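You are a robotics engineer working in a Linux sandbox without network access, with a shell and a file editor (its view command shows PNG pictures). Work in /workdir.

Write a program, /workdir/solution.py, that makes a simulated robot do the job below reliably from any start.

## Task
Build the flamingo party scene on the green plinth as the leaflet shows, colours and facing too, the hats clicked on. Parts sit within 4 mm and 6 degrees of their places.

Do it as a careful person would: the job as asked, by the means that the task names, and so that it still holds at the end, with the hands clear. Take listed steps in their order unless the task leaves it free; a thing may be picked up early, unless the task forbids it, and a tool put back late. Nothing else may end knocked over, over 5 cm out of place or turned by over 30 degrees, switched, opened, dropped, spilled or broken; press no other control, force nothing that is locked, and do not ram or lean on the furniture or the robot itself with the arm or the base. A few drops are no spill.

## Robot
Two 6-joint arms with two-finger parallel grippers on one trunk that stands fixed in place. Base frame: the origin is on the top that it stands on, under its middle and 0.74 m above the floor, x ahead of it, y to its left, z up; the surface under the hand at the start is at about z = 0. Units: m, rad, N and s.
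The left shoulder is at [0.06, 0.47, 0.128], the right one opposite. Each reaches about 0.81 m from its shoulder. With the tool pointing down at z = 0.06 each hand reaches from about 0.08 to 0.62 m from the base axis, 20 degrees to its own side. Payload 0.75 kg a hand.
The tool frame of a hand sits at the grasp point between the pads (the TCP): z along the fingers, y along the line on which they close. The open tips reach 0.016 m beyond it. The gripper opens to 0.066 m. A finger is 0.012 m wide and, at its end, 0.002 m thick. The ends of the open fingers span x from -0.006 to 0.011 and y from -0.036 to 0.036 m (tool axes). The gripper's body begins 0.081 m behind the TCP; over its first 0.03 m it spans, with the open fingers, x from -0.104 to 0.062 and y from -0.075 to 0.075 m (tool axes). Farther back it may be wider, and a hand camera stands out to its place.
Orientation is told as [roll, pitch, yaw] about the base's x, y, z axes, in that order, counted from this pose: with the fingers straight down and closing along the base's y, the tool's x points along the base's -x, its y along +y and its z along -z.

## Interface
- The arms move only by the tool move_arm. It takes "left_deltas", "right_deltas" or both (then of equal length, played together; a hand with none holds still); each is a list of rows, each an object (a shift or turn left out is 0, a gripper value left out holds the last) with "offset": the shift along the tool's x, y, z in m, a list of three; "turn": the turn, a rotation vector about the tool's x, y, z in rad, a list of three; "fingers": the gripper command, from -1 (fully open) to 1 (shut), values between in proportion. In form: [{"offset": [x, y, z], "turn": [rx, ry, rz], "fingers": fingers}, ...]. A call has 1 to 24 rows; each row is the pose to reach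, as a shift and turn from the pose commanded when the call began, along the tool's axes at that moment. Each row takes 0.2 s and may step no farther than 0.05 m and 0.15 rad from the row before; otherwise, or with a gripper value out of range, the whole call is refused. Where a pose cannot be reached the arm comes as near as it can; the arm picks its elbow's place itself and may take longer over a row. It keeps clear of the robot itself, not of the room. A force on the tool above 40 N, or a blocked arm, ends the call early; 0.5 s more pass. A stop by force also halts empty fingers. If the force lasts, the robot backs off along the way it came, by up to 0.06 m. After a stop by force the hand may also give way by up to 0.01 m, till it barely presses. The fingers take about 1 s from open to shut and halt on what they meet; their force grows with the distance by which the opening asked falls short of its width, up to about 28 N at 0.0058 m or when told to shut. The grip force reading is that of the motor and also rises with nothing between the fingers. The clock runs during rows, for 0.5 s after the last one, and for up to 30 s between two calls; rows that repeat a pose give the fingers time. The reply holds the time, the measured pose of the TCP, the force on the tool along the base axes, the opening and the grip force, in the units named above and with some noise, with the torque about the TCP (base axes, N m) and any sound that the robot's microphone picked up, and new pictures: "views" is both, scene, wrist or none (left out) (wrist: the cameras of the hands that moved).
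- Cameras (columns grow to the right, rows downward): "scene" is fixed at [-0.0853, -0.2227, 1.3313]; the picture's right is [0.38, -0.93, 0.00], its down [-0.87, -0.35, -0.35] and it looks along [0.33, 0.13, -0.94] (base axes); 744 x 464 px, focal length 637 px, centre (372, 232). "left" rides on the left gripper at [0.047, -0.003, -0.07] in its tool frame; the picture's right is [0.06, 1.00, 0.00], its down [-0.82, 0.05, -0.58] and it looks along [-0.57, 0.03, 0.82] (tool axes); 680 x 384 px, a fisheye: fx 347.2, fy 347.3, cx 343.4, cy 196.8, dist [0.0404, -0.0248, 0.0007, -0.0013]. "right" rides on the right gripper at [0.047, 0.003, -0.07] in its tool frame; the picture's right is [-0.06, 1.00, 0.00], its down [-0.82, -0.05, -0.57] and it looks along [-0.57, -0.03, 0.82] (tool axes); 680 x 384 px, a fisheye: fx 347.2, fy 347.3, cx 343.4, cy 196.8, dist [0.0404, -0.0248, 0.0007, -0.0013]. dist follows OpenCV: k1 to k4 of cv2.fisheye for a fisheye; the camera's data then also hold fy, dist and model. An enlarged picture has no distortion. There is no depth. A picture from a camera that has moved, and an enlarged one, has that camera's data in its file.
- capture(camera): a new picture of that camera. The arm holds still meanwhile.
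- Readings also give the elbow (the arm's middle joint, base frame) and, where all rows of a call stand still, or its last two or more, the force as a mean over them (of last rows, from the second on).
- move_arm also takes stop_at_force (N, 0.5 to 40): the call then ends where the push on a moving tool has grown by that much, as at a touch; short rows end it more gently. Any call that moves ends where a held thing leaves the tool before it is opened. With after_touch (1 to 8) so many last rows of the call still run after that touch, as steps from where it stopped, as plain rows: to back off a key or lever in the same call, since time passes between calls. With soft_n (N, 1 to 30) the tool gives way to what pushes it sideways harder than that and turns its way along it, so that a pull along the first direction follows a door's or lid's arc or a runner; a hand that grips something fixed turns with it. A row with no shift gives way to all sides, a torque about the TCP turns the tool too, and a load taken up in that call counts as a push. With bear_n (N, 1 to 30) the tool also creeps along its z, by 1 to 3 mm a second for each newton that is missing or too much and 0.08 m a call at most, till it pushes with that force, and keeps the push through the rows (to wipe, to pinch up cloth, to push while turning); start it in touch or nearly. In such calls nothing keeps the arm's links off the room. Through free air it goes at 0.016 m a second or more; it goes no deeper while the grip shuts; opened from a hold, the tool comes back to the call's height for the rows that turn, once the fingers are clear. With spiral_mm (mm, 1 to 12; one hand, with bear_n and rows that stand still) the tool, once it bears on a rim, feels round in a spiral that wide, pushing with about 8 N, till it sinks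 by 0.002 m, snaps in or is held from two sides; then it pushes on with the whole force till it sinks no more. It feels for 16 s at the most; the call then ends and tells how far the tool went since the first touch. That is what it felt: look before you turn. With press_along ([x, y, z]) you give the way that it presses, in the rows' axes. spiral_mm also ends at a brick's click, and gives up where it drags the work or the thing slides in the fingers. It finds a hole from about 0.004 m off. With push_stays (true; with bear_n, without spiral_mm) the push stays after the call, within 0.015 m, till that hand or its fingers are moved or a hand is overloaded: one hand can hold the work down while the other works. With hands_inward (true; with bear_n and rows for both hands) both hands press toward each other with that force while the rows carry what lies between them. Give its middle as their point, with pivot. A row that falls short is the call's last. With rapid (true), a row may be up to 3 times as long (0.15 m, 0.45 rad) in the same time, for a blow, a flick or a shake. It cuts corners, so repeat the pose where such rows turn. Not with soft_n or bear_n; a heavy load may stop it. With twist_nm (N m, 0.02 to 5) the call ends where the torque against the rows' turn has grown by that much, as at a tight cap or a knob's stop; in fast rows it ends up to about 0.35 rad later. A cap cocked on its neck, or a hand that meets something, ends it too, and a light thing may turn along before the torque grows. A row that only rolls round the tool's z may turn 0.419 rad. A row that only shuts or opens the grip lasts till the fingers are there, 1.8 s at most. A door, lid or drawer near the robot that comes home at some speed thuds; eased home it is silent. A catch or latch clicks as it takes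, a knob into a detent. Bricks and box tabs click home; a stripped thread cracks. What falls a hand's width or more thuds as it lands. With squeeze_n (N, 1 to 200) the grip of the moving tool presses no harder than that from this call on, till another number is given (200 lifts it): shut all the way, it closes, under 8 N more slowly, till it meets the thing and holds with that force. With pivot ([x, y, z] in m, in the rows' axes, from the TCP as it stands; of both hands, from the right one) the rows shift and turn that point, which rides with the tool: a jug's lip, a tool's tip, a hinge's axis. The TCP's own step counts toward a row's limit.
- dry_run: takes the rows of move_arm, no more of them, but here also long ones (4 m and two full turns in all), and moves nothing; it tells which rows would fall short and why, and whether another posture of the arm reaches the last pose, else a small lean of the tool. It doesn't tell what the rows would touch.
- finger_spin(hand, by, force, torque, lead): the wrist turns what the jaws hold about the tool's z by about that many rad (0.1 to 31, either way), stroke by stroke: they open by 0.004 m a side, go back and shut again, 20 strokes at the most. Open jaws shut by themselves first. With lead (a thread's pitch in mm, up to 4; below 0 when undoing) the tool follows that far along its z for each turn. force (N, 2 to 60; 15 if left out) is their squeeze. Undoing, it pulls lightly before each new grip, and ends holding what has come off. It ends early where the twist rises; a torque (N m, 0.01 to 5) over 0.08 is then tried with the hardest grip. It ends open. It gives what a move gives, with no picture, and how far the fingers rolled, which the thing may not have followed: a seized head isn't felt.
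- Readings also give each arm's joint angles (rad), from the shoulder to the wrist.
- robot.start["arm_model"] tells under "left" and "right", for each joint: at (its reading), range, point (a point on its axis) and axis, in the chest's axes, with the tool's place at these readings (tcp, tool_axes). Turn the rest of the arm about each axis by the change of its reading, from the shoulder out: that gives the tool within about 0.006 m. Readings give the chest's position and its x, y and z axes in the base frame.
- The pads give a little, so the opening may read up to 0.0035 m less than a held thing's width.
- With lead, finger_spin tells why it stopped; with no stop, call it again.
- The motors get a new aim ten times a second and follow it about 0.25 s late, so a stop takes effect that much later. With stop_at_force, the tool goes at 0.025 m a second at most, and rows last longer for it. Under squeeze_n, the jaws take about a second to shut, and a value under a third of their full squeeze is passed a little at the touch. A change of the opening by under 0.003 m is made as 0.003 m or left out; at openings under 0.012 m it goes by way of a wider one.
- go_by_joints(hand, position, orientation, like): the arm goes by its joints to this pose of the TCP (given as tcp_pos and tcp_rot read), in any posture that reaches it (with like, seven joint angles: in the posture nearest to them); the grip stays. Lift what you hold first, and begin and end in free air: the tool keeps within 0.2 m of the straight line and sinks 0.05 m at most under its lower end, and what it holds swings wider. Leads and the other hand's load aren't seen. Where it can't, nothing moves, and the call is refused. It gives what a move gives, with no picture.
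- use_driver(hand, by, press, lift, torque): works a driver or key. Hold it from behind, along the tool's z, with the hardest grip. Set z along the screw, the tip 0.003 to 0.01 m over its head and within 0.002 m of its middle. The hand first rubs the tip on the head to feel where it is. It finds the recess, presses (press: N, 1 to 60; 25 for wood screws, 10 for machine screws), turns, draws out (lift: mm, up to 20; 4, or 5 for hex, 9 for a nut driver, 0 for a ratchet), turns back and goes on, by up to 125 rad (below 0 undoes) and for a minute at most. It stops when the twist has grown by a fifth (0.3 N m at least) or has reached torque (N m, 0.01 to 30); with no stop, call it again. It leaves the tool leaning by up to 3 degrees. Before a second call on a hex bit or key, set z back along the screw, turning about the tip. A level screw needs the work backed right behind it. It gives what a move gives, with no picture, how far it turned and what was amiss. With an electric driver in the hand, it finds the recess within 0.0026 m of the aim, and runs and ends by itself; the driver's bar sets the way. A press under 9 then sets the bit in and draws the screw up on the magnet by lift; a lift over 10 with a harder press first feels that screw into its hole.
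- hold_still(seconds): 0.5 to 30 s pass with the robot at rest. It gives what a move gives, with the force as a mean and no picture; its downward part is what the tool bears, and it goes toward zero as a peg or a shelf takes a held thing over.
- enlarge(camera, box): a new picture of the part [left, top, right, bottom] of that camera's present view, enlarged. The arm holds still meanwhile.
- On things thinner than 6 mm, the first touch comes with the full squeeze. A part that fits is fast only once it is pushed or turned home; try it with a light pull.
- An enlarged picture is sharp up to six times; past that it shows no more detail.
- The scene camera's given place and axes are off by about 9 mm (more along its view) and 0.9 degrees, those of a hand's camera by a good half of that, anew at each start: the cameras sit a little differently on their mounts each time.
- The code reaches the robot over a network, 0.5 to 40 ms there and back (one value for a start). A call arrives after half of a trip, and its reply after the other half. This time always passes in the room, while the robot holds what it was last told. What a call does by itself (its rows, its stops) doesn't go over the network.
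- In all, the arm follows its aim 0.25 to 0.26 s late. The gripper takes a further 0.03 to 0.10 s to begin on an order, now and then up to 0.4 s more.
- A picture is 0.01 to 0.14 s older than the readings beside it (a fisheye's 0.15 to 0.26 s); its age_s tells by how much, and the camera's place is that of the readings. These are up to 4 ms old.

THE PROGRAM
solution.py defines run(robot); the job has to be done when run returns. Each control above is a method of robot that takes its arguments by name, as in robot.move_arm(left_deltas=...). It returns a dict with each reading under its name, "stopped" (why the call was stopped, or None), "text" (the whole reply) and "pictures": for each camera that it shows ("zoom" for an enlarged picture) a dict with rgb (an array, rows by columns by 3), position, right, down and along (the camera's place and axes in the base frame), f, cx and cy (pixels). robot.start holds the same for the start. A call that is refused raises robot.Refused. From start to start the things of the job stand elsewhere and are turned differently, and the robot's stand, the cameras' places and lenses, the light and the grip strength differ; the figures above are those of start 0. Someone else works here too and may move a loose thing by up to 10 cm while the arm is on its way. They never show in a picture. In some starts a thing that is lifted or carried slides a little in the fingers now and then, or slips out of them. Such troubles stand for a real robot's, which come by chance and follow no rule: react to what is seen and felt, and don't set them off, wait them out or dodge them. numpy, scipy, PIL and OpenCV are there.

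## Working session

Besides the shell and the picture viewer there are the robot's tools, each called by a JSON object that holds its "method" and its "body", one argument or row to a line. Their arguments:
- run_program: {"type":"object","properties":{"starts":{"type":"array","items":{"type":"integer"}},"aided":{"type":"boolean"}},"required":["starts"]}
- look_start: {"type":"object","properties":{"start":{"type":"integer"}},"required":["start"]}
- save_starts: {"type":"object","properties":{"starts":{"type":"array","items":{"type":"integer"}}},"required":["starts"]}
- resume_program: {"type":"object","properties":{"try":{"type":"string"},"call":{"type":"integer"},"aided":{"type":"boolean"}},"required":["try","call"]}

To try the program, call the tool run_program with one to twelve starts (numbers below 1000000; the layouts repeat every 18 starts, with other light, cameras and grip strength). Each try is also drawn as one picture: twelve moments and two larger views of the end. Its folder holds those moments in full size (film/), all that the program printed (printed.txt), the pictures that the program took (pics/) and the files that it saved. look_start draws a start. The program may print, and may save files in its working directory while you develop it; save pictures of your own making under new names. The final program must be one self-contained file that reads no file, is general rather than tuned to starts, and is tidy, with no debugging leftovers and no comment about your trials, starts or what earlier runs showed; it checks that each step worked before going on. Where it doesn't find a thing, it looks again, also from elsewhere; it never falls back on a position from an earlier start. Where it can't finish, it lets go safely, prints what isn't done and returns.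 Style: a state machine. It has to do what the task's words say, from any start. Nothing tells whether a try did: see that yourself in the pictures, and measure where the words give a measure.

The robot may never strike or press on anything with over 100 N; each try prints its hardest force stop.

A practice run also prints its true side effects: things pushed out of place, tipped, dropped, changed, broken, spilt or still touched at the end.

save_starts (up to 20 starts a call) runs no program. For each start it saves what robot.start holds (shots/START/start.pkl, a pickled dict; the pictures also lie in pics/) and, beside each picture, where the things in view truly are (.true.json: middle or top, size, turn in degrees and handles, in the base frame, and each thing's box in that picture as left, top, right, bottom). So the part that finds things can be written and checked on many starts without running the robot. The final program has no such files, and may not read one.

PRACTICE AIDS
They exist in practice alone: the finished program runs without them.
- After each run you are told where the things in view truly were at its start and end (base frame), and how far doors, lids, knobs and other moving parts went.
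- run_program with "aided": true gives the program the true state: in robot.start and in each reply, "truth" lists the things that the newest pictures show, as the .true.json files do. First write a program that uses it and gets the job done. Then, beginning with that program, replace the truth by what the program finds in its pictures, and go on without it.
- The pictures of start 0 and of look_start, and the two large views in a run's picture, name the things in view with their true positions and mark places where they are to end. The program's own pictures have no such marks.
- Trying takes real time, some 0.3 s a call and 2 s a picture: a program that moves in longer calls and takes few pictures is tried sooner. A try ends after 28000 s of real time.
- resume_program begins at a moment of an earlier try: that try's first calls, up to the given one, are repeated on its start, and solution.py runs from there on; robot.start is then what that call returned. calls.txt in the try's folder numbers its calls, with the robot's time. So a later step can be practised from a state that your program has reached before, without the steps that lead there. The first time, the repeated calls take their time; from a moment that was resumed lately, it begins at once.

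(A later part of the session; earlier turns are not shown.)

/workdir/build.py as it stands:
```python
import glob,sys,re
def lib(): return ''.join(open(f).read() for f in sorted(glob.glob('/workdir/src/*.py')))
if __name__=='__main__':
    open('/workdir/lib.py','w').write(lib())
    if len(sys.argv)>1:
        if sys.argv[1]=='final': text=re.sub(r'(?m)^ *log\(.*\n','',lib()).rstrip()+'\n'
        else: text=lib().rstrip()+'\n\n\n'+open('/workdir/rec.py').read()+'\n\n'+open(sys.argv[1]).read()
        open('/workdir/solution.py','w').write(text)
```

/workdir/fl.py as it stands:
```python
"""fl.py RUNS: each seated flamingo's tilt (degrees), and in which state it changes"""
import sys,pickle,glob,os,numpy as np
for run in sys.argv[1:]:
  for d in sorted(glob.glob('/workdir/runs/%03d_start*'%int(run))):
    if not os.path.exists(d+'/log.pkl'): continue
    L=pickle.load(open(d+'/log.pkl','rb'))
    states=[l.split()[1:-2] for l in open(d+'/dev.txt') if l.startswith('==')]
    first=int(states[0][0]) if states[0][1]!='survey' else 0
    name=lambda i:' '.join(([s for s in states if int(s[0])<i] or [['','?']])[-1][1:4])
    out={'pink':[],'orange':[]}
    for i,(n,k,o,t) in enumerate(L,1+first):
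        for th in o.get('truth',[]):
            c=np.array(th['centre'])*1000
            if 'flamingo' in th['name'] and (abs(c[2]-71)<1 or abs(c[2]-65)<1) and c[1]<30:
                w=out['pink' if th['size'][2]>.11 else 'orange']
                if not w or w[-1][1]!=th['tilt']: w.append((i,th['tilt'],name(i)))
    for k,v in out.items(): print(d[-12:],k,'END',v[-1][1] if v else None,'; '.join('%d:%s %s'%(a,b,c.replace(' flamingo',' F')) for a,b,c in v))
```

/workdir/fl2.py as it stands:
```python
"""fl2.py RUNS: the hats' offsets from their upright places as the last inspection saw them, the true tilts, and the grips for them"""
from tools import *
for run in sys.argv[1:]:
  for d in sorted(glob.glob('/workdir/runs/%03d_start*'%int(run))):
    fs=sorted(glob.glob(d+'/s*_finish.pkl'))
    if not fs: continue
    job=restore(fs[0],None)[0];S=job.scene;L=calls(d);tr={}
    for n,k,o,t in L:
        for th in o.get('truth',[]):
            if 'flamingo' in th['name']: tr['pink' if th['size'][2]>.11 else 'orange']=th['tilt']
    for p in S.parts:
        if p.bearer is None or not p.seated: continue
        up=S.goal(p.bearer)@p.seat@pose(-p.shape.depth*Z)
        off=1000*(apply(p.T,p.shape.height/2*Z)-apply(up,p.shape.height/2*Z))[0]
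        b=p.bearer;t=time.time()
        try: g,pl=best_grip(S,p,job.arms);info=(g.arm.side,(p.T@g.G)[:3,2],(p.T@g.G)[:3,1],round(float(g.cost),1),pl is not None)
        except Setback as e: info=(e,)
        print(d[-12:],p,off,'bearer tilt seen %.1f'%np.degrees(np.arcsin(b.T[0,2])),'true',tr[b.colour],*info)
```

```bash
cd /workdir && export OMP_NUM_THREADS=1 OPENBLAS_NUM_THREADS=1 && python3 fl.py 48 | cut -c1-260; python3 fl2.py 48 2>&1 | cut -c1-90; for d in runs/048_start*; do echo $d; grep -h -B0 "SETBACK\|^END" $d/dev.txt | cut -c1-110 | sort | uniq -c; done
```

```text
048_start127 pink END 0 460:0 insert pink F; 462:1 release pink F; 513:2 click yellow hat; 515:1 straighten yellow hat; 517:0 release yellow hat
048_start127 orange END 0 424:0 insert orange F; 428:1 release orange F; 445:0 lift pink F
048_start128 pink END 0 444:0 insert pink F; 446:2 release pink F; 481:0 straighten yellow hat; 482:1 release yellow hat; 483:0 release yellow hat
048_start128 orange END 0 411:0 insert orange F
048_start129 pink END 0 503:1 insert pink F; 505:0 release pink F
048_start129 orange END 0 442:0 insert orange F
048_start130 pink END 0 496:0 insert pink F; 498:3 release pink F; 499:2 release pink F; 526:1 click yellow hat; 545:0 grasp teal hat
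048_start130 orange END 0 459:0 insert orange F; 461:2 release orange F; 462:1 release orange F; 476:0 grasp pink F; 560:1 straighten teal hat; 562:0 release teal hat
048_start131 pink END 1 481:0 insert pink F; 483:3 release pink F; 512:1 straighten yellow hat; 513:2 release yellow hat; 514:3 release yellow hat; 753:2 grasp yellow hat; 754:1 straighten yellow hat
048_start131 orange END 0 449:0 insert orange F; 451:2 release orange F; 545:1 straighten teal hat; 547:0 release teal hat
048_start132 pink END 0 519:1 release pink F; 535:0 grasp yellow hat; 536:1 lift yellow hat; 547:0 insert yellow hat
048_start132 orange END 0 489:0 insert orange F; 491:2 release orange F; 492:1 release orange F; 507:0 lift pink F; 579:1 click teal hat; 583:0 release teal hat
048_start133 pink END 0 488:0 insert pink F; 506:3 grasp yellow hat; 525:0 straighten yellow hat
048_start133 orange END 0 457:1 insert orange F; 459:0 release orange F
048_start134 pink END 0 489:1 insert pink F; 520:0 insert yellow hat
048_start134 orange END 0 445:0 insert orange F; 447:2 release orange F; 448:0 release orange F; 551:1 click teal hat; 553:0 release teal hat
048_start135 pink END 0 461:1 insert pink F; 463:0 release pink F; 492:1 straighten yellow hat; 494:0 release yellow hat
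048_start135 orange END 0 430:1 insert orange F; 432:0 release orange F; 522:1 click teal hat; 526:0 release teal hat
048_start136 pink END 0 576:0 insert pink F; 578:1 release pink F; 608:2 click yellow hat; 609:1 straighten yellow hat; 611:0 release yellow hat
048_start136 orange END 0 546:0 insert orange F; 548:3 release orange F; 642:1 straighten teal hat; 644:0 release teal hat
048_start137 pink END 0 457:1 insert pink F; 458:0 release pink F; 488:1 click yellow hat; 490:0 release yellow hat
048_start137 orange END 0 423:0 insert orange F; 425:2 release orange F; 542:0 release teal hat
048_start138 pink END 0 455:0 insert pink F; 487:1 straighten yellow hat; 489:0 release yellow hat
048_start138 orange END 0 418:0 insert orange F; 420:2 release orange F; 535:1 click teal hat; 536:0 straighten teal hat
048_start127 yellow hat [0.06 0.38 0.45] bearer tilt seen -0.0 true 0 right [ 0.55  0.32 -
048_start127 teal hat [-0.35 -0.43  0.41] bearer tilt seen -0.1 true 0 right [ 0.66  0.67 
048_start128 yellow hat [-0.2   0.25  0.27] bearer tilt seen -0.1 true 0 left [ 0.46 -0.45
048_start128 teal hat [-0.46 -0.14  0.4 ] bearer tilt seen -0.1 true 0 right [ 0.55  0.33 
048_start129 yellow hat [0.05 0.54 0.22] bearer tilt seen -0.0 true 0 left [ 0.32 -0.56 -0
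048_start129 teal hat [-0.43 -0.25  0.36] bearer tilt seen -0.1 true 0 right [ 0.35  0.35 
048_start130 yellow hat [0.2  0.53 0.08] bearer tilt seen 0.1 true 0 left [ 0.45 -0.46 -0.
048_start130 teal hat [0.16 0.38 0.14] bearer tilt seen -0.0 true 0 right [ 0.66  0.67 -0.
048_start131 yellow hat [2.42 0.26 0.29] bearer tilt seen 1.0 true 1 right [ 0.55 -0.32 -0
048_start131 teal hat [-0.13  0.43  0.34] bearer tilt seen -0.0 true 0 right [ 0.43  0.25 
048_start132 yellow hat [-0.57  0.38  0.49] bearer tilt seen -0.1 true 0 left [ 0.45 -0.45
048_start132 teal hat [-0.61  0.45  0.52] bearer tilt seen -0.2 true 0 right [ 0.36  0.35 
048_start133 yellow hat [-0.1   0.4   0.44] bearer tilt seen -0.1 true 0 right [ 0.55  0.3
048_start133 teal hat [-0.25  0.47  0.37] bearer tilt seen -0.1 true 0 right [ 0.67  0.66 
048_start134 yellow hat [-0.09  0.41  0.19] bearer tilt seen -0.0 true 0 left [ 0.46 -0.45
048_start134 teal hat [0.07 0.46 0.12] bearer tilt seen -0.0 true 0 right [ 0.43  0.25 -0.
048_start135 yellow hat [0.22 0.37 0.19] bearer tilt seen -0.0 true 0 left [ 0.32 -0.55 -0
048_start135 teal hat [-0.05  0.42  0.23] bearer tilt seen -0.0 true 0 right [ 0.35  0.35 
048_start136 yellow hat [-0.41  0.3   0.44] bearer tilt seen -0.1 true 0 left [ 0.45 -0.45
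048_start136 teal hat [-0.28 -0.05  0.31] bearer tilt seen -0.1 true 0 right [ 0.66  0.67 
048_start137 yellow hat [0.38 0.38 0.16] bearer tilt seen 0.0 true 0 left [ 0.45 -0.45 -0.
048_start137 teal hat [ 0.   -0.45  0.16] bearer tilt seen -0.1 true 0 right [ 0.44  0.25 
048_start138 yellow hat [-0.28  0.29  0.34] bearer tilt seen -0.0 true 0 left [ 0.32 -0.55
048_start138 teal hat [-0.39 -0.4   0.42] bearer tilt seen -0.0 true 0 right [ 0.25  0.43 
runs/048_start127
      1 !! SETBACK the seat of the pale backdrop was not seen from two sides
      1 !! SETBACK the yellow bunch has moved in the fingers
      2 --
      1 END setbacks 0.8
runs/048_start128
      1 !! SETBACK the teal hat has moved in the fingers
      2 !! SETBACK the teal present did not find its way in
      1 !! SETBACK the yellow hat has moved in the fingers
      4 --
      1 END setbacks 1.3
runs/048_start129
      1 !! SETBACK the pink bunch did not find its way in
      1 !! SETBACK the pink flamingo did not find its way in
      2 !! SETBACK the teal present did not find its way in
      4 --
      1 END setbacks 1.6
runs/048_start130
      1 !! SETBACK the pink bunch did not find its way in
      1 !! SETBACK the purple bunch did not find its way in
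      1 !! SETBACK the yellow bunch did not find its way in
      1 !! SETBACK the yellow tall balloon has moved in the fingers
      4 --
      1 END setbacks 1.5
runs/048_start131
      1 !! SETBACK the pink bunch did not find its way in
      1 !! SETBACK the yellow bunch did not find its way in
      1 !! SETBACK the yellow hat was not seen in its seat
      3 --
      1 END setbacks 1.8
runs/048_start132
      1 !! SETBACK the orange flamingo did not find its way in
      4 !! SETBACK the purple bunch did not find its way in
      5 --
      1 END setbacks 2.0
runs/048_start133
      1 !! SETBACK the purple bunch did not find its way in
      1 !! SETBACK the seat of the yellow hat was not seen from two sides
      2 --
      1 END setbacks 0.9
runs/048_start134
      1 !! SETBACK the pink flamingo did not find its way in
      1 !! SETBACK the purple bunch did not find its way in
      2 --
      1 END setbacks 0.8
runs/048_start135
      1 END setbacks 0.0
runs/048_start136
      1 !! SETBACK the blue present has been moved
      1 !! SETBACK the blue present is not where it was
      1 !! SETBACK the orange flamingo has been moved
      1 !! SETBACK the yellow bunch did not find its way in
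      4 --
      1 END setbacks 1.9
runs/048_start137
      1 !! SETBACK the orange short balloon did not find its way in
      1 --
      1 END setbacks 0.4
runs/048_start138
      1 !! SETBACK the yellow short balloon has moved in the fingers
      1 !! SETBACK the yellow tall balloon did not find its way in
      2 --
      1 END setbacks 0.7
```

```bash
cd /workdir && python3 build.py final && python3 lint.py && diff -r src bak/035 && cp solution.py bak/solution_035_final.py && diff bak/solution_034_final.py solution.py; grep -n "log(\|open(\|pickle\|truth\|print(" solution.py; grep -n -i "#.*\(trial\|start [0-9]\|run [0-9]\|earlier\|debug\|todo\)" solution.py
```

```text
unused globals ['run']
unused attrs []
unknown attrs ['Refused', 'cache', 'capture', 'enlarge', 'start', 'x']
long lines []
8c8
<     insert -> (click | lean) -> release -> choose -> ... -> inspect -> finish
---
>     insert -> (click -> straighten | lean) -> release -> choose -> ... -> inspect -> finish
1301,1304c1301,1306
<         """The same, and that a hat has clicked on and a top-heavy part doesn't lean too far."""
<         middle = apply(inv(self.goal(part)) @ T, part.shape.height / 2 * Z)[0]
<         leans = part.shape.top_heavy and norm(middle[:2]) > 3.75 * MM
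<         return self.in_seat(part, T) and not leans and (part.clicked or part.bearer is None)
---
>         """The same, and that a top-heavy part doesn't lean too far, and a hat is clicked on an upright bearer."""
>         upright = (self.goal(part.bearer) if part.bearer else self.plinth) @ part.seat
>         aside = norm(apply(inv(upright) @ T, part.shape.height / 2 * Z)[0, :2])
>         if part.bearer:
>             return self.in_seat(part, T) and part.clicked and aside < 3 * MM
>         return self.in_seat(part, T) and (aside < 3.75 * MM or not part.shape.top_heavy)
1981c1983
<         """Tips a held stick about the pivot till it points the wanted way in the pivot's frame."""
---
>         """Tips the held part about the pivot till it lies the wanted way from there, in the pivot's frame."""
2161c2163
<             return self.click if part.bearer else self.lean
---
>             return self.straighten if part.clicked else self.click if part.bearer else self.lean
2250a2253,2259
>         return self.straighten
> 
>     def straighten(self):
>         """A flamingo that stays tipped in its slot takes its hat too far aside. So it is set upright by the hat."""
>         part, bearer = self.part, self.part.bearer
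>         self.holding, bearer.T = False, self.scene.goal(bearer)
>         self.tilt(self.scene.mouth(part) @ pose((bearer.shape.depth / 2 - part.seat[2, 3]) * Z), Z)
2318:        print("The plinth was not found.")
2362:            print(f"The first look round failed: {setback}.")
2371:            print(f"Not done: the {part} is not in its place ({part.trouble}).")
2373:            print("The scene is built.")
```

{"method": "run_program", "body": {
  "starts": [139,140,141,142,143,144,145,146,147,148,149,150]
}}

```text
start 139: the program ran to its end; ended at 2051 s after 1147 calls; force stops 0; side effects: none; picture: runs/049_start139/film.png
truly, at the start (base frame, m): flamingo figure middle [0.377, 0.23, 0.067], turned -90.0 degrees; flamingo figure middle [0.377, 0.15, 0.061], turned -90.0 degrees; balloon bunch middle [0.327, 0.23, 0.03], turned -90.0 degrees; balloon bunch middle [0.327, 0.15, 0.03], turned -90.0 degrees; balloon bunch middle [0.277, 0.19, 0.03], turned -90.0 degrees; backdrop middle [0.427, 0.19, 0.091], turned -90.0 degrees; tall balloon middle [0.377, -0.346, 0.065], turned -90.0 degrees; tall balloon middle [0.418, -0.224, 0.065], turned -90.0 degrees; short balloon middle [0.332, -0.305, 0.045], turned -90.0 degrees; short balloon middle [0.313, -0.289, 0.029], turned -162.0 degrees; tall balloon middle [0.416, -0.304, 0.065], turned -90.0 degrees; tall balloon middle [0.378, -0.264, 0.065], turned -90.0 degrees; short balloon middle [0.45, -0.174, 0.011], turned -111.0 degrees; short balloon middle [0.428, -0.121, 0.013], turned 28.0 degrees; toy present middle [0.243, -0.452, 0.014], turned 163.0 degrees; toy present middle [0.176, -0.073, 0.02], turned 19.0 degrees
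truly, at the end (base frame, m): flamingo figure middle [0.119, 0.196, 0.059], turned -90.0 degrees; flamingo figure middle [0.273, 0.01, 0.028], turned -8.0 degrees; balloon bunch middle [0.216, 0.017, 0.034], turned -91.0 degrees; balloon bunch middle [0.244, -0.045, 0.034], turned -90.0 degrees; balloon bunch middle [0.216, -0.107, 0.034], turned -91.0 degrees; backdrop middle [0.311, -0.045, 0.095], turned -90.0 degrees; tall balloon middle [0.304, 0.041, 0.069], turned -57.0 degrees; tall balloon middle [0.284, 0.07, 0.069], turned -14.0 degrees; short balloon middle [0.262, 0.039, 0.049], turned -45.0 degrees; short balloon middle [0.238, 0.064, 0.049], turned -50.0 degrees; tall balloon middle [0.304, -0.127, 0.068], turned -61.0 degrees; tall balloon middle [0.287, -0.157, 0.069], turned -73.0 degrees; short balloon middle [0.26, -0.127, 0.049], turned 79.0 degrees; short balloon middle [0.238, -0.153, 0.049], turned 88.0 degrees; toy present middle [0.216, -0.028, 0.026], turned -90.0 degrees; toy present middle [0.216, -0.062, 0.026], turned 2.0 degrees
Not done: the orange flamingo is not in its place (there is no way to take hold of the orange flamingo).
Not done: the pink flamingo is not in its place (the pink flamingo did not find its way in).
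Not done: the yellow hat is not in its place (its turn did not come).
Not done: the teal hat is not in its place (its turn did not come).

start 140: the program ran to its end; ended at 1301 s after 707 calls; force stops 0; side effects: none; picture: runs/049_start140/film.png
truly, at the start (base frame, m): flamingo figure middle [0.427, 0.23, 0.067], turned -90.0 degrees; flamingo figure middle [0.427, 0.15, 0.061], turned -90.0 degrees; balloon bunch middle [0.377, 0.23, 0.03], turned -90.0 degrees; balloon bunch middle [0.377, 0.15, 0.03], turned -90.0 degrees; balloon bunch middle [0.327, 0.19, 0.03], turned -90.0 degrees; backdrop middle [0.477, 0.19, 0.091], turned -90.0 degrees; tall balloon middle [0.426, -0.346, 0.065], turned -90.0 degrees; tall balloon middle [0.467, -0.224, 0.065], turned -90.0 degrees; short balloon middle [0.326, -0.307, 0.025], turned -59.0 degrees; short balloon middle [0.504, -0.286, 0.013], turned 11.0 degrees; tall balloon middle [0.466, -0.304, 0.065], turned -90.0 degrees; tall balloon middle [0.427, -0.264, 0.065], turned -90.0 degrees; short balloon middle [0.47, -0.073, 0.013], turned 83.0 degrees; short balloon middle [0.425, 0.033, 0.013], turned -116.0 degrees; toy present middle [0.278, -0.361, 0.02], turned 76.0 degrees; toy present middle [0.213, 0.09, 0.02], turned -105.0 degrees
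truly, at the end (base frame, m): flamingo figure middle [0.324, -0.009, 0.071], turned -90.0 degrees; flamingo figure middle [0.324, -0.079, 0.065], turned 90.0 degrees; balloon bunch middle [0.266, 0.017, 0.034], turned -90.0 degrees; balloon bunch middle [0.294, -0.045, 0.034], turned -90.0 degrees; balloon bunch middle [0.266, -0.107, 0.034], turned -90.0 degrees; backdrop middle [0.359, -0.045, 0.095], turned -90.0 degrees; tall balloon middle [0.356, 0.038, 0.069], turned -59.0 degrees; tall balloon middle [0.334, 0.064, 0.069], turned -15.0 degrees; short balloon middle [0.309, 0.036, 0.049], turned -28.0 degrees; short balloon middle [0.285, 0.065, 0.049], turned 124.0 degrees; tall balloon middle [0.353, -0.129, 0.069], turned -75.0 degrees; tall balloon middle [0.333, -0.154, 0.069], turned -67.0 degrees; short balloon middle [0.309, -0.128, 0.049], turned 113.0 degrees; short balloon middle [0.284, -0.155, 0.049], turned 82.0 degrees; toy present middle [0.266, -0.028, 0.026], turned -180.0 degrees; toy present middle [0.266, -0.062, 0.026], turned -91.0 degrees
The scene is built.

start 141: the program ran to its end; ended at 1568 s after 884 calls; force stops 0; side effects: none; picture: runs/049_start141/film.png
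truly, at the start (base frame, m): flamingo figure middle [0.427, 0.23, 0.067], turned -90.0 degrees; flamingo figure middle [0.427, 0.15, 0.061], turned -90.0 degrees; balloon bunch middle [0.377, 0.23, 0.03], turned -90.0 degrees; balloon bunch middle [0.377, 0.15, 0.03], turned -90.0 degrees; balloon bunch middle [0.327, 0.19, 0.03], turned -90.0 degrees; backdrop middle [0.477, 0.19, 0.091], turned -90.0 degrees; tall balloon middle [0.427, -0.346, 0.065], turned -90.0 degrees; tall balloon middle [0.468, -0.223, 0.065], turned -90.0 degrees; short balloon middle [0.382, -0.305, 0.045], turned -90.0 degrees; short balloon middle [0.302, -0.252, 0.013], turned -15.0 degrees; tall balloon middle [0.466, -0.304, 0.065], turned -90.0 degrees; tall balloon middle [0.428, -0.264, 0.065], turned -90.0 degrees; short balloon middle [0.495, -0.174, 0.013], turned 16.0 degrees; short balloon middle [0.387, -0.167, 0.013], turned -55.0 degrees; toy present middle [0.214, -0.4, 0.014], turned -102.0 degrees; toy present middle [0.113, -0.17, 0.014], turned -135.0 degrees
truly, at the end (base frame, m): flamingo figure middle [0.323, -0.01, 0.071], turned -90.0 degrees; flamingo figure middle [0.324, -0.079, 0.065], turned 90.0 degrees; balloon bunch middle [0.264, 0.016, 0.034], turned -90.0 degrees; balloon bunch middle [0.293, -0.046, 0.034], turned -90.0 degrees; balloon bunch middle [0.265, -0.108, 0.034], turned -90.0 degrees; backdrop middle [0.359, -0.045, 0.095], turned -90.0 degrees; tall balloon middle [0.352, 0.038, 0.069], turned -59.0 degrees; tall balloon middle [0.331, 0.064, 0.069], turned -2.0 degrees; short balloon middle [0.307, 0.035, 0.049], turned -61.0 degrees; short balloon middle [0.286, 0.066, 0.049], turned 105.0 degrees; tall balloon middle [0.352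, -0.13, 0.069], turned -78.0 degrees; tall balloon middle [0.332, -0.155, 0.069], turned -60.0 degrees; short balloon middle [0.309, -0.128, 0.049], turned 103.0 degrees; short balloon middle [0.284, -0.156, 0.049], turned -82.0 degrees; toy present middle [0.264, -0.029, 0.026], turned 0.0 degrees; toy present middle [0.264, -0.064, 0.026], turned -90.0 degrees
The scene is built.

start 142: the program ran to its end; ended at 1306 s after 693 calls; force stops 0; side effects: none; picture: runs/049_start142/film.png
truly, at the start (base frame, m): flamingo figure middle [0.377, 0.23, 0.067], turned -90.0 degrees; flamingo figure middle [0.377, 0.15, 0.061], turned -90.0 degrees; balloon bunch middle [0.327, 0.23, 0.03], turned -90.0 degrees; balloon bunch middle [0.327, 0.15, 0.03], turned -90.0 degrees; balloon bunch middle [0.277, 0.19, 0.03], turned -90.0 degrees; backdrop middle [0.427, 0.19, 0.091], turned -90.0 degrees; tall balloon middle [0.376, -0.346, 0.065], turned -90.0 degrees; tall balloon middle [0.417, -0.224, 0.065], turned -90.0 degrees; short balloon middle [0.458, -0.391, 0.007], turned 160.0 degrees; short balloon middle [0.31, -0.308, 0.029], turned 162.0 degrees; tall balloon middle [0.416, -0.304, 0.065], turned -90.0 degrees; tall balloon middle [0.377, -0.264, 0.065], turned -90.0 degrees; short balloon middle [0.393, -0.191, 0.013], turned -44.0 degrees; short balloon middle [0.404, -0.138, 0.013], turned 146.0 degrees; toy present middle [0.232, -0.303, 0.02], turned 158.0 degrees; toy present middle [0.178, -0.227, 0.02], turned 115.0 degrees
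truly, at the end (base frame, m): flamingo figure middle [0.274, -0.008, 0.071], turned -90.0 degrees; flamingo figure middle [0.274, -0.078, 0.065], turned 90.0 degrees; balloon bunch middle [0.216, 0.018, 0.034], turned -90.0 degrees; balloon bunch middle [0.244, -0.044, 0.034], turned -90.0 degrees; balloon bunch middle [0.216, -0.107, 0.034], turned -90.0 degrees; backdrop middle [0.305, -0.044, 0.095], turned -90.0 degrees; tall balloon middle [0.308, 0.04, 0.069], turned -30.0 degrees; tall balloon middle [0.284, 0.065, 0.069], turned -12.0 degrees; short balloon middle [0.261, 0.037, 0.049], turned -106.0 degrees; short balloon middle [0.238, 0.065, 0.049], turned 49.0 degrees; tall balloon middle [0.308, -0.132, 0.068], turned -65.0 degrees; tall balloon middle [0.281, -0.157, 0.069], turned -91.0 degrees; short balloon middle [0.259, -0.126, 0.049], turned 12.0 degrees; short balloon middle [0.235, -0.154, 0.049], turned 88.0 degrees; toy present middle [0.216, -0.028, 0.026], turned -89.0 degrees; toy present middle [0.216, -0.062, 0.026], turned 179.0 degrees
The scene is built.

start 143: the program ran to its end; ended at 1327 s after 731 calls; force stops 0; side effects: none; picture: runs/049_start143/film.png
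truly, at the start (base frame, m): flamingo figure middle [0.427, 0.23, 0.067], turned -90.0 degrees; flamingo figure middle [0.427, 0.15, 0.061], turned -90.0 degrees; balloon bunch middle [0.377, 0.23, 0.03], turned -90.0 degrees; balloon bunch middle [0.377, 0.15, 0.03], turned -90.0 degrees; balloon bunch middle [0.327, 0.19, 0.03], turned -90.0 degrees; backdrop middle [0.477, 0.19, 0.091], turned -90.0 degrees; tall balloon middle [0.427, -0.346, 0.065], turned -90.0 degrees; tall balloon middle [0.468, -0.223, 0.065], turned -90.0 degrees; short balloon middle [0.351, -0.383, 0.009], turned -71.0 degrees; short balloon middle [0.306, -0.283, 0.013], turned 170.0 degrees; tall balloon middle [0.466, -0.304, 0.065], turned -90.0 degrees; tall balloon middle [0.428, -0.264, 0.065], turned -90.0 degrees; short balloon middle [0.458, 0.03, 0.013], turned -55.0 degrees; short balloon middle [0.382, -0.225, 0.045], turned -90.0 degrees; toy present middle [0.297, -0.402, 0.014], turned -49.0 degrees; toy present middle [0.145, -0.175, 0.014], turned -111.0 degrees
truly, at the end (base frame, m): flamingo figure middle [0.321, -0.011, 0.071], turned -90.0 degrees; flamingo figure middle [0.323, -0.079, 0.065], turned 90.0 degrees; balloon bunch middle [0.264, 0.016, 0.034], turned -89.0 degrees; balloon bunch middle [0.293, -0.047, 0.034], turned -89.0 degrees; balloon bunch middle [0.265, -0.109, 0.034], turned -89.0 degrees; backdrop middle [0.359, -0.045, 0.095], turned -89.0 degrees; tall balloon middle [0.356, 0.037, 0.068], turned -58.0 degrees; tall balloon middle [0.331, 0.063, 0.069], turned -104.0 degrees; short balloon middle [0.307, 0.035, 0.049], turned -147.0 degrees; short balloon middle [0.282, 0.062, 0.049], turned 76.0 degrees; tall balloon middle [0.353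, -0.131, 0.069], turned -74.0 degrees; tall balloon middle [0.336, -0.16, 0.068], turned -55.0 degrees; short balloon middle [0.311, -0.127, 0.049], turned 76.0 degrees; short balloon middle [0.284, -0.158, 0.049], turned -88.0 degrees; toy present middle [0.264, -0.03, 0.026], turned 1.0 degrees; toy present middle [0.265, -0.064, 0.026], turned -90.0 degrees
The scene is built.

start 144: the program ran to its end; ended at 1594 s after 874 calls; force stops 0; side effects: none; picture: runs/049_start144/film.png
truly, at the start (base frame, m): flamingo figure middle [0.427, 0.23, 0.067], turned -90.0 degrees; flamingo figure middle [0.427, 0.15, 0.061], turned -90.0 degrees; balloon bunch middle [0.377, 0.23, 0.03], turned -90.0 degrees; balloon bunch middle [0.377, 0.15, 0.03], turned -90.0 degrees; balloon bunch middle [0.327, 0.19, 0.03], turned -90.0 degrees; backdrop middle [0.477, 0.19, 0.091], turned -90.0 degrees; tall balloon middle [0.427, -0.346, 0.065], turned -90.0 degrees; tall balloon middle [0.467, -0.224, 0.065], turned -90.0 degrees; short balloon middle [0.394, -0.36, 0.026], turned -59.0 degrees; short balloon middle [0.484, -0.373, 0.011], turned 122.0 degrees; tall balloon middle [0.466, -0.304, 0.065], turned -90.0 degrees; tall balloon middle [0.428, -0.264, 0.065], turned -90.0 degrees; short balloon middle [0.315, -0.21, 0.013], turned 158.0 degrees; short balloon middle [0.433, -0.148, 0.013], turned -61.0 degrees; toy present middle [0.239, -0.387, 0.014], turned 92.0 degrees; toy present middle [0.234, -0.215, 0.02], turned 71.0 degrees
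truly, at the end (base frame, m): flamingo figure middle [0.325, -0.007, 0.071], turned -90.0 degrees; flamingo figure middle [0.325, -0.078, 0.065], turned 90.0 degrees; balloon bunch middle [0.266, 0.019, 0.034], turned -90.0 degrees; balloon bunch middle [0.295, -0.043, 0.034], turned -90.0 degrees; balloon bunch middle [0.267, -0.106, 0.034], turned -89.0 degrees; backdrop middle [0.36, -0.043, 0.095], turned -90.0 degrees; tall balloon middle [0.356, 0.044, 0.069], turned -59.0 degrees; tall balloon middle [0.334, 0.066, 0.069], turned 1.0 degrees; short balloon middle [0.31, 0.038, 0.049], turned -70.0 degrees; short balloon middle [0.288, 0.066, 0.049], turned 87.0 degrees; tall balloon middle [0.36, -0.131, 0.068], turned -68.0 degrees; tall balloon middle [0.335, -0.158, 0.069], turned -74.0 degrees; short balloon middle [0.311, -0.126, 0.049], turned 42.0 degrees; short balloon middle [0.288, -0.153, 0.049], turned 106.0 degrees; toy present middle [0.267, -0.027, 0.026], turned -180.0 degrees; toy present middle [0.267, -0.06, 0.026], turned 90.0 degrees
The scene is built.

start 145: the program ran to its end; ended at 1579 s after 876 calls; force stops 0; side effects: none; picture: runs/049_start145/film.png
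truly, at the start (base frame, m): flamingo figure middle [0.427, 0.23, 0.067], turned -90.0 degrees; flamingo figure middle [0.427, 0.15, 0.061], turned -90.0 degrees; balloon bunch middle [0.377, 0.23, 0.03], turned -90.0 degrees; balloon bunch middle [0.377, 0.15, 0.03], turned -90.0 degrees; balloon bunch middle [0.327, 0.19, 0.03], turned -90.0 degrees; backdrop middle [0.477, 0.19, 0.091], turned -90.0 degrees; tall balloon middle [0.426, -0.346, 0.065], turned -90.0 degrees; tall balloon middle [0.468, -0.224, 0.065], turned -90.0 degrees; short balloon middle [0.421, -0.385, 0.007], turned 81.0 degrees; short balloon middle [0.33, -0.305, 0.027], turned -51.0 degrees; tall balloon middle [0.466, -0.304, 0.065], turned -90.0 degrees; tall balloon middle [0.427, -0.264, 0.065], turned -90.0 degrees; short balloon middle [0.424, -0.17, 0.013], turned 35.0 degrees; short balloon middle [0.514, -0.083, 0.011], turned -119.0 degrees; toy present middle [0.214, -0.357, 0.02], turned -32.0 degrees; toy present middle [0.289, -0.194, 0.02], turned -26.0 degrees
truly, at the end (base frame, m): flamingo figure middle [0.323, -0.008, 0.071], turned -90.0 degrees; flamingo figure middle [0.324, -0.078, 0.065], turned 90.0 degrees; balloon bunch middle [0.266, 0.018, 0.034], turned -90.0 degrees; balloon bunch middle [0.294, -0.044, 0.034], turned -90.0 degrees; balloon bunch middle [0.266, -0.106, 0.034], turned -90.0 degrees; backdrop middle [0.355, -0.044, 0.095], turned -90.0 degrees; tall balloon middle [0.353, 0.04, 0.069], turned -101.0 degrees; tall balloon middle [0.336, 0.068, 0.069], turned -34.0 degrees; short balloon middle [0.31, 0.037, 0.049], turned 180.0 degrees; short balloon middle [0.286, 0.066, 0.049], turned -88.0 degrees; tall balloon middle [0.353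, -0.127, 0.068], turned -79.0 degrees; tall balloon middle [0.336, -0.159, 0.068], turned -60.0 degrees; short balloon middle [0.31, -0.126, 0.049], turned -169.0 degrees; short balloon middle [0.286, -0.154, 0.049], turned 74.0 degrees; toy present middle [0.265, -0.027, 0.026], turned 1.0 degrees; toy present middle [0.266, -0.061, 0.026], turned 0.0 degrees
The scene is built.

start 146: the program ran to its end; ended at 1424 s after 801 calls; force stops 0; side effects: none; picture: runs/049_start146/film.png
truly, at the start (base frame, m): flamingo figure middle [0.427, 0.23, 0.067], turned -90.0 degrees; flamingo figure middle [0.427, 0.15, 0.061], turned -90.0 degrees; balloon bunch middle [0.377, 0.23, 0.03], turned -90.0 degrees; balloon bunch middle [0.377, 0.15, 0.03], turned -90.0 degrees; balloon bunch middle [0.327, 0.19, 0.03], turned -90.0 degrees; backdrop middle [0.477, 0.19, 0.091], turned -90.0 degrees; tall balloon middle [0.427, -0.346, 0.065], turned -90.0 degrees; tall balloon middle [0.468, -0.223, 0.065], turned -90.0 degrees; short balloon middle [0.519, -0.308, 0.009], turned 18.0 degrees; short balloon middle [0.371, -0.415, 0.007], turned -83.0 degrees; tall balloon middle [0.466, -0.304, 0.065], turned -90.0 degrees; tall balloon middle [0.428, -0.264, 0.065], turned -90.0 degrees; short balloon middle [0.444, -0.118, 0.013], turned 137.0 degrees; short balloon middle [0.49, 0.005, 0.013], turned -26.0 degrees; toy present middle [0.302, -0.318, 0.02], turned -111.0 degrees; toy present middle [0.115, -0.157, 0.014], turned 80.0 degrees
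truly, at the end (base frame, m): flamingo figure middle [0.322, -0.009, 0.071], turned -89.0 degrees; flamingo figure middle [0.322, -0.079, 0.065], turned 91.0 degrees; balloon bunch middle [0.263, 0.016, 0.034], turned -89.0 degrees; balloon bunch middle [0.292, -0.046, 0.034], turned -89.0 degrees; balloon bunch middle [0.265, -0.108, 0.034], turned -89.0 degrees; backdrop middle [0.358, -0.045, 0.095], turned -89.0 degrees; tall balloon middle [0.355, 0.038, 0.068], turned -100.0 degrees; tall balloon middle [0.33, 0.065, 0.069], turned -89.0 degrees; short balloon middle [0.308, 0.036, 0.049], turned -155.0 degrees; short balloon middle [0.281, 0.063, 0.049], turned 7.0 degrees; tall balloon middle [0.355, -0.133, 0.069], turned -74.0 degrees; tall balloon middle [0.33, -0.156, 0.069], turned -74.0 degrees; short balloon middle [0.307, -0.128, 0.049], turned 70.0 degrees; short balloon middle [0.285, -0.156, 0.049], turned 99.0 degrees; toy present middle [0.264, -0.029, 0.026], turned -88.0 degrees; toy present middle [0.264, -0.063, 0.026], turned 90.0 degrees
The scene is built.

start 147: the program ran to its end; ended at 1434 s after 776 calls; force stops 0; side effects: none; picture: runs/049_start147/film.png
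truly, at the start (base frame, m): flamingo figure middle [0.427, 0.23, 0.067], turned -90.0 degrees; flamingo figure middle [0.427, 0.15, 0.061], turned -90.0 degrees; balloon bunch middle [0.377, 0.23, 0.03], turned -90.0 degrees; balloon bunch middle [0.377, 0.15, 0.03], turned -90.0 degrees; balloon bunch middle [0.327, 0.19, 0.03], turned -90.0 degrees; backdrop middle [0.477, 0.19, 0.091], turned -90.0 degrees; tall balloon middle [0.426, -0.346, 0.065], turned -90.0 degrees; tall balloon middle [0.468, -0.224, 0.065], turned -90.0 degrees; short balloon middle [0.523, -0.395, 0.007], turned 104.0 degrees; short balloon middle [0.349, -0.385, 0.007], turned -79.0 degrees; tall balloon middle [0.466, -0.304, 0.065], turned -90.0 degrees; tall balloon middle [0.427, -0.264, 0.065], turned -90.0 degrees; short balloon middle [0.465, -0.065, 0.013], turned -32.0 degrees; short balloon middle [0.407, -0.149, 0.013], turned -29.0 degrees; toy present middle [0.261, -0.391, 0.008], turned -4.0 degrees; toy present middle [0.185, -0.173, 0.014], turned 91.0 degrees
truly, at the end (base frame, m): flamingo figure middle [0.324, -0.008, 0.071], turned -90.0 degrees; flamingo figure middle [0.323, -0.079, 0.065], turned 90.0 degrees; balloon bunch middle [0.265, 0.018, 0.034], turned -90.0 degrees; balloon bunch middle [0.293, -0.044, 0.034], turned -90.0 degrees; balloon bunch middle [0.265, -0.106, 0.034], turned -90.0 degrees; backdrop middle [0.358, -0.044, 0.095], turned -90.0 degrees; tall balloon middle [0.356, 0.038, 0.069], turned -45.0 degrees; tall balloon middle [0.331, 0.067, 0.069], turned -136.0 degrees; short balloon middle [0.31, 0.038, 0.049], turned -170.0 degrees; short balloon middle [0.287, 0.066, 0.049], turned 121.0 degrees; tall balloon middle [0.355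, -0.132, 0.069], turned -76.0 degrees; tall balloon middle [0.333, -0.159, 0.069], turned -76.0 degrees; short balloon middle [0.308, -0.128, 0.049], turned 165.0 degrees; short balloon middle [0.285, -0.155, 0.049], turned 116.0 degrees; toy present middle [0.266, -0.028, 0.026], turned 89.0 degrees; toy present middle [0.265, -0.062, 0.026], turned 89.0 degrees
The scene is built.

start 148: the program ran to its end; ended at 1311 s after 725 calls; force stops 0; side effects: none; picture: runs/049_start148/film.png
truly, at the start (base frame, m): flamingo figure middle [0.427, 0.23, 0.067], turned -90.0 degrees; flamingo figure middle [0.427, 0.15, 0.061], turned -90.0 degrees; balloon bunch middle [0.377, 0.23, 0.03], turned -90.0 degrees; balloon bunch middle [0.377, 0.15, 0.03], turned -90.0 degrees; balloon bunch middle [0.327, 0.19, 0.03], turned -90.0 degrees; backdrop middle [0.477, 0.19, 0.091], turned -90.0 degrees; tall balloon middle [0.426, -0.346, 0.065], turned -90.0 degrees; tall balloon middle [0.468, -0.224, 0.065], turned -90.0 degrees; short balloon middle [0.499, -0.37, 0.009], turned -31.0 degrees; short balloon middle [0.34, -0.377, 0.01], turned 72.0 degrees; tall balloon middle [0.466, -0.304, 0.065], turned -90.0 degrees; tall balloon middle [0.427, -0.264, 0.065], turned -90.0 degrees; short balloon middle [0.321, -0.234, 0.023], turned 136.0 degrees; short balloon middle [0.416, 0.024, 0.013], turned -128.0 degrees; toy present middle [0.221, -0.329, 0.02], turned 26.0 degrees; toy present middle [0.221, -0.2, 0.02], turned -114.0 degrees
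truly, at the end (base frame, m): flamingo figure middle [0.323, -0.01, 0.071], turned -90.0 degrees; flamingo figure middle [0.324, -0.078, 0.065], turned 90.0 degrees; balloon bunch middle [0.266, 0.017, 0.034], turned -90.0 degrees; balloon bunch middle [0.294, -0.045, 0.034], turned -90.0 degrees; balloon bunch middle [0.266, -0.107, 0.034], turned -90.0 degrees; backdrop middle [0.357, -0.044, 0.095], turned -90.0 degrees; tall balloon middle [0.358, 0.038, 0.068], turned -59.0 degrees; tall balloon middle [0.331, 0.069, 0.068], turned -91.0 degrees; short balloon middle [0.309, 0.039, 0.049], turned 144.0 degrees; short balloon middle [0.285, 0.067, 0.049], turned 75.0 degrees; tall balloon middle [0.353, -0.13, 0.069], turned -75.0 degrees; tall balloon middle [0.331, -0.157, 0.069], turned -59.0 degrees; short balloon middle [0.309, -0.126, 0.049], turned 96.0 degrees; short balloon middle [0.284, -0.154, 0.049], turned 59.0 degrees; toy present middle [0.265, -0.029, 0.026], turned 90.0 degrees; toy present middle [0.266, -0.062, 0.026], turned -91.0 degrees
The scene is built.

start 149: the program ran to its end; ended at 1414 s after 772 calls; force stops 0; side effects: none; picture: runs/049_start149/film.png
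truly, at the start (base frame, m): flamingo figure middle [0.427, 0.23, 0.067], turned -90.0 degrees; flamingo figure middle [0.427, 0.15, 0.061], turned -90.0 degrees; balloon bunch middle [0.377, 0.23, 0.03], turned -90.0 degrees; balloon bunch middle [0.377, 0.15, 0.03], turned -90.0 degrees; balloon bunch middle [0.327, 0.19, 0.03], turned -90.0 degrees; backdrop middle [0.477, 0.19, 0.091], turned -90.0 degrees; tall balloon middle [0.426, -0.346, 0.065], turned -90.0 degrees; tall balloon middle [0.468, -0.224, 0.065], turned -90.0 degrees; short balloon middle [0.505, -0.356, 0.012], turned 177.0 degrees; short balloon middle [0.302, -0.266, 0.013], turned 164.0 degrees; tall balloon middle [0.466, -0.304, 0.065], turned -90.0 degrees; tall balloon middle [0.427, -0.264, 0.065], turned -90.0 degrees; short balloon middle [0.342, -0.265, 0.045], turned -90.0 degrees; short balloon middle [0.46, 0.026, 0.013], turned -59.0 degrees; toy present middle [0.291, -0.408, 0.014], turned 65.0 degrees; toy present middle [0.282, -0.195, 0.02], turned -125.0 degrees
truly, at the end (base frame, m): flamingo figure middle [0.324, -0.01, 0.071], turned -90.0 degrees; flamingo figure middle [0.324, -0.079, 0.065], turned 90.0 degrees; balloon bunch middle [0.266, 0.016, 0.034], turned -90.0 degrees; balloon bunch middle [0.294, -0.046, 0.034], turned -90.0 degrees; balloon bunch middle [0.265, -0.107, 0.034], turned -90.0 degrees; backdrop middle [0.36, -0.045, 0.095], turned -90.0 degrees; tall balloon middle [0.358, 0.04, 0.069], turned -58.0 degrees; tall balloon middle [0.331, 0.066, 0.069], turned -106.0 degrees; short balloon middle [0.309, 0.035, 0.049], turned -16.0 degrees; short balloon middle [0.287, 0.064, 0.049], turned 75.0 degrees; tall balloon middle [0.356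, -0.134, 0.069], turned -75.0 degrees; tall balloon middle [0.331, -0.158, 0.069], turned -79.0 degrees; short balloon middle [0.31, -0.129, 0.049], turned -60.0 degrees; short balloon middle [0.285, -0.156, 0.049], turned 91.0 degrees; toy present middle [0.265, -0.029, 0.026], turned 179.0 degrees; toy present middle [0.266, -0.063, 0.026], turned -89.0 degrees
The scene is built.

start 150: the program ran to its end; ended at 1574 s after 864 calls; force stops 0; side effects: none; picture: runs/049_start150/film.png
truly, at the start (base frame, m): flamingo figure middle [0.427, 0.23, 0.067], turned -90.0 degrees; flamingo figure middle [0.427, 0.15, 0.061], turned -90.0 degrees; balloon bunch middle [0.377, 0.23, 0.03], turned -90.0 degrees; balloon bunch middle [0.377, 0.15, 0.03], turned -90.0 degrees; balloon bunch middle [0.327, 0.19, 0.03], turned -90.0 degrees; backdrop middle [0.477, 0.19, 0.091], turned -90.0 degrees; tall balloon middle [0.426, -0.346, 0.065], turned -90.0 degrees; tall balloon middle [0.468, -0.224, 0.065], turned -90.0 degrees; short balloon middle [0.354, -0.31, 0.029], turned -162.0 degrees; short balloon middle [0.301, -0.26, 0.013], turned -31.0 degrees; tall balloon middle [0.466, -0.304, 0.065], turned -90.0 degrees; tall balloon middle [0.427, -0.264, 0.065], turned -90.0 degrees; short balloon middle [0.489, 0.006, 0.013], turned -155.0 degrees; short balloon middle [0.438, -0.09, 0.013], turned 80.0 degrees; toy present middle [0.202, -0.386, 0.014], turned -46.0 degrees; toy present middle [0.133, -0.163, 0.014], turned -53.0 degrees
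truly, at the end (base frame, m): flamingo figure middle [0.321, -0.01, 0.071], turned -89.0 degrees; flamingo figure middle [0.322, -0.08, 0.065], turned 91.0 degrees; balloon bunch middle [0.263, 0.016, 0.034], turned -89.0 degrees; balloon bunch middle [0.291, -0.046, 0.034], turned -89.0 degrees; balloon bunch middle [0.264, -0.108, 0.034], turned -89.0 degrees; backdrop middle [0.358, -0.045, 0.095], turned -89.0 degrees; tall balloon middle [0.355, 0.037, 0.068], turned -58.0 degrees; tall balloon middle [0.333, 0.068, 0.068], turned -104.0 degrees; short balloon middle [0.306, 0.036, 0.049], turned -73.0 degrees; short balloon middle [0.283, 0.062, 0.049], turned 122.0 degrees; tall balloon middle [0.354, -0.134, 0.069], turned -74.0 degrees; tall balloon middle [0.333, -0.161, 0.069], turned -74.0 degrees; short balloon middle [0.309, -0.126, 0.049], turned 77.0 degrees; short balloon middle [0.286, -0.155, 0.049], turned 89.0 degrees; toy present middle [0.263, -0.03, 0.026], turned 0.0 degrees; toy present middle [0.263, -0.064, 0.026], turned 0.0 degrees
The scene is built.
```

```bash
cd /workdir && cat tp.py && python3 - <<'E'
import glob,os,cv2,numpy as np,json
d='/workdir/runs/049_start139'
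fs=sorted(glob.glob(d+'/pics/*.png'),key=lambda f:int(os.path.basename(f).split('_')[0]))
print(len(fs),[os.path.basename(f)[:-4] for f in fs[36:]][::12])
E
sed -n 1,3p runs/049_start139/calls.txt
```

```text
"""tp.py RUN START lo hi [cols] [w]: tile of a try's pictures with numbers lo..hi -> viz/a.png"""
import sys,glob,os,cv2,numpy as np
run,s,lo,hi=map(int,sys.argv[1:5]);cols=int(sys.argv[5]) if len(sys.argv)>5 else 5;w=int(sys.argv[6]) if len(sys.argv)>6 else 380
d=sorted(glob.glob('/workdir/runs/%03d_start%d*'%(run,s)),key=len)[0]
fs=[f for f in sorted(glob.glob(d+'/pics/*.png'),key=lambda f:int(os.path.basename(f).split('_')[0])) if lo<=int(os.path.basename(f).split('_')[0])<=hi]
ims=[]
for f in fs:
    im=cv2.imread(f)[::-1,::-1];im=cv2.resize(im,(w,int(im.shape[0]*w/im.shape[1])),interpolation=cv2.INTER_AREA)
    im=np.ascontiguousarray(np.pad(im,((0,w-im.shape[0]),(0,0),(0,0))));cv2.putText(im,os.path.basename(f)[:-4],(4,16),0,.55,(0,0,255),2);ims.append(im)
while len(ims)%cols: ims.append(ims[0]*0)
cv2.imwrite('/workdir/viz/a.png',np.vstack([np.hstack(ims[i:i+cols]) for i in range(0,len(ims),cols)]))
200 ['089_right', '178_zoom', '251_zoom', '330_zoom', '411_zoom', '477_zoom', '547_zoom', '586_zoom', '679_zoom', '804_zoom', '918_zoom', '1013_zoom', '1083_zoom', '1153_zoom']
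1 0.8 s go_by_joints
2 2.9 s move_arm
3 3.6 s go_by_joints
```

View /workdir/runs/049_start139/film.png

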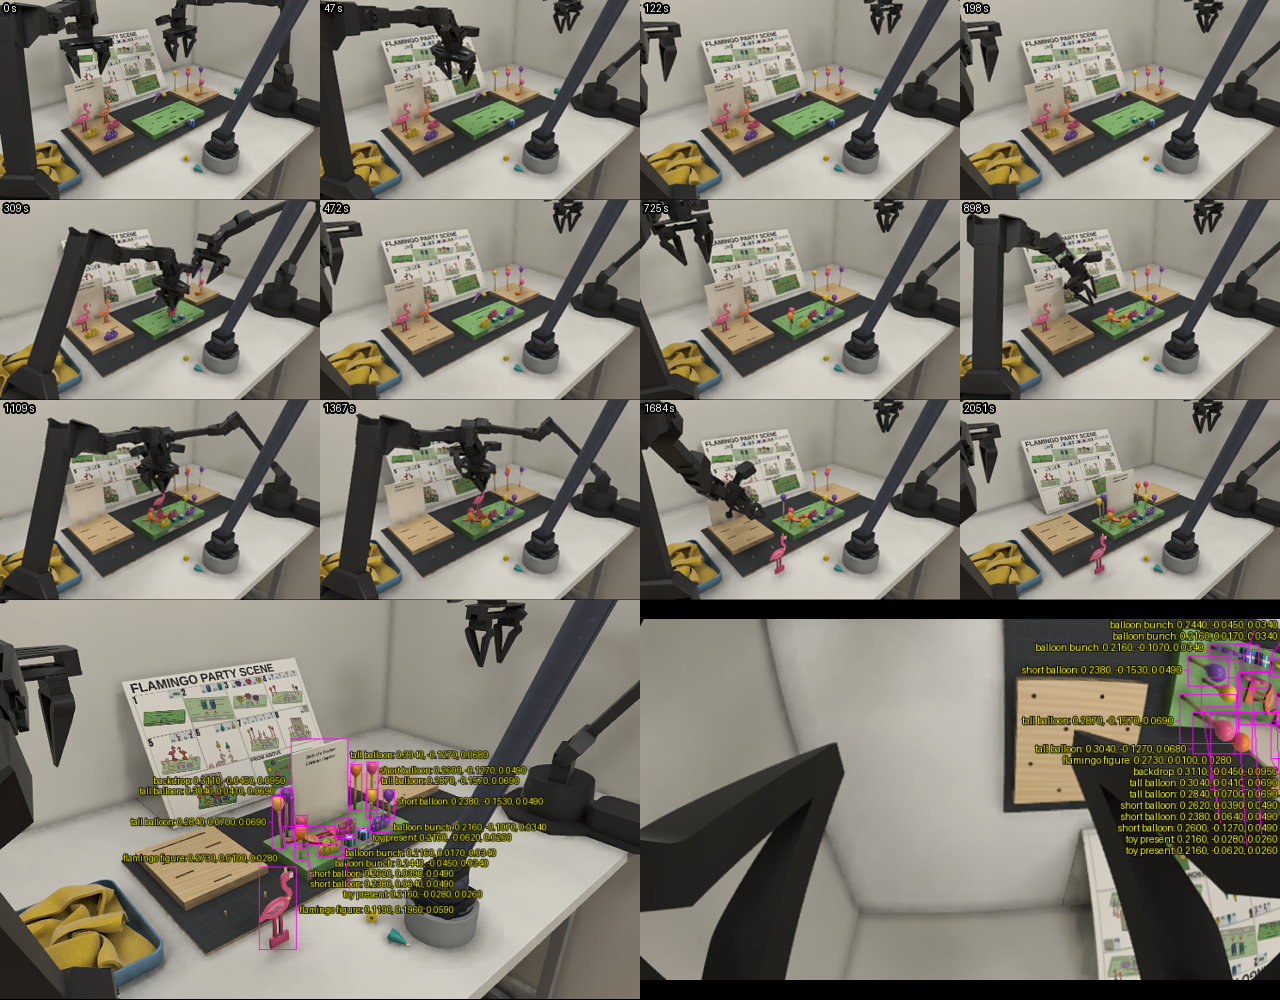

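```bash
cd /workdir && awk '$2>715 && $2<860' runs/049_start139/calls.txt | cut -c1-100 | paste - - - - | column -t | head -30; python3 tp.py 49 139 455 530 6 310
```

```text
bash: column: command not found
```

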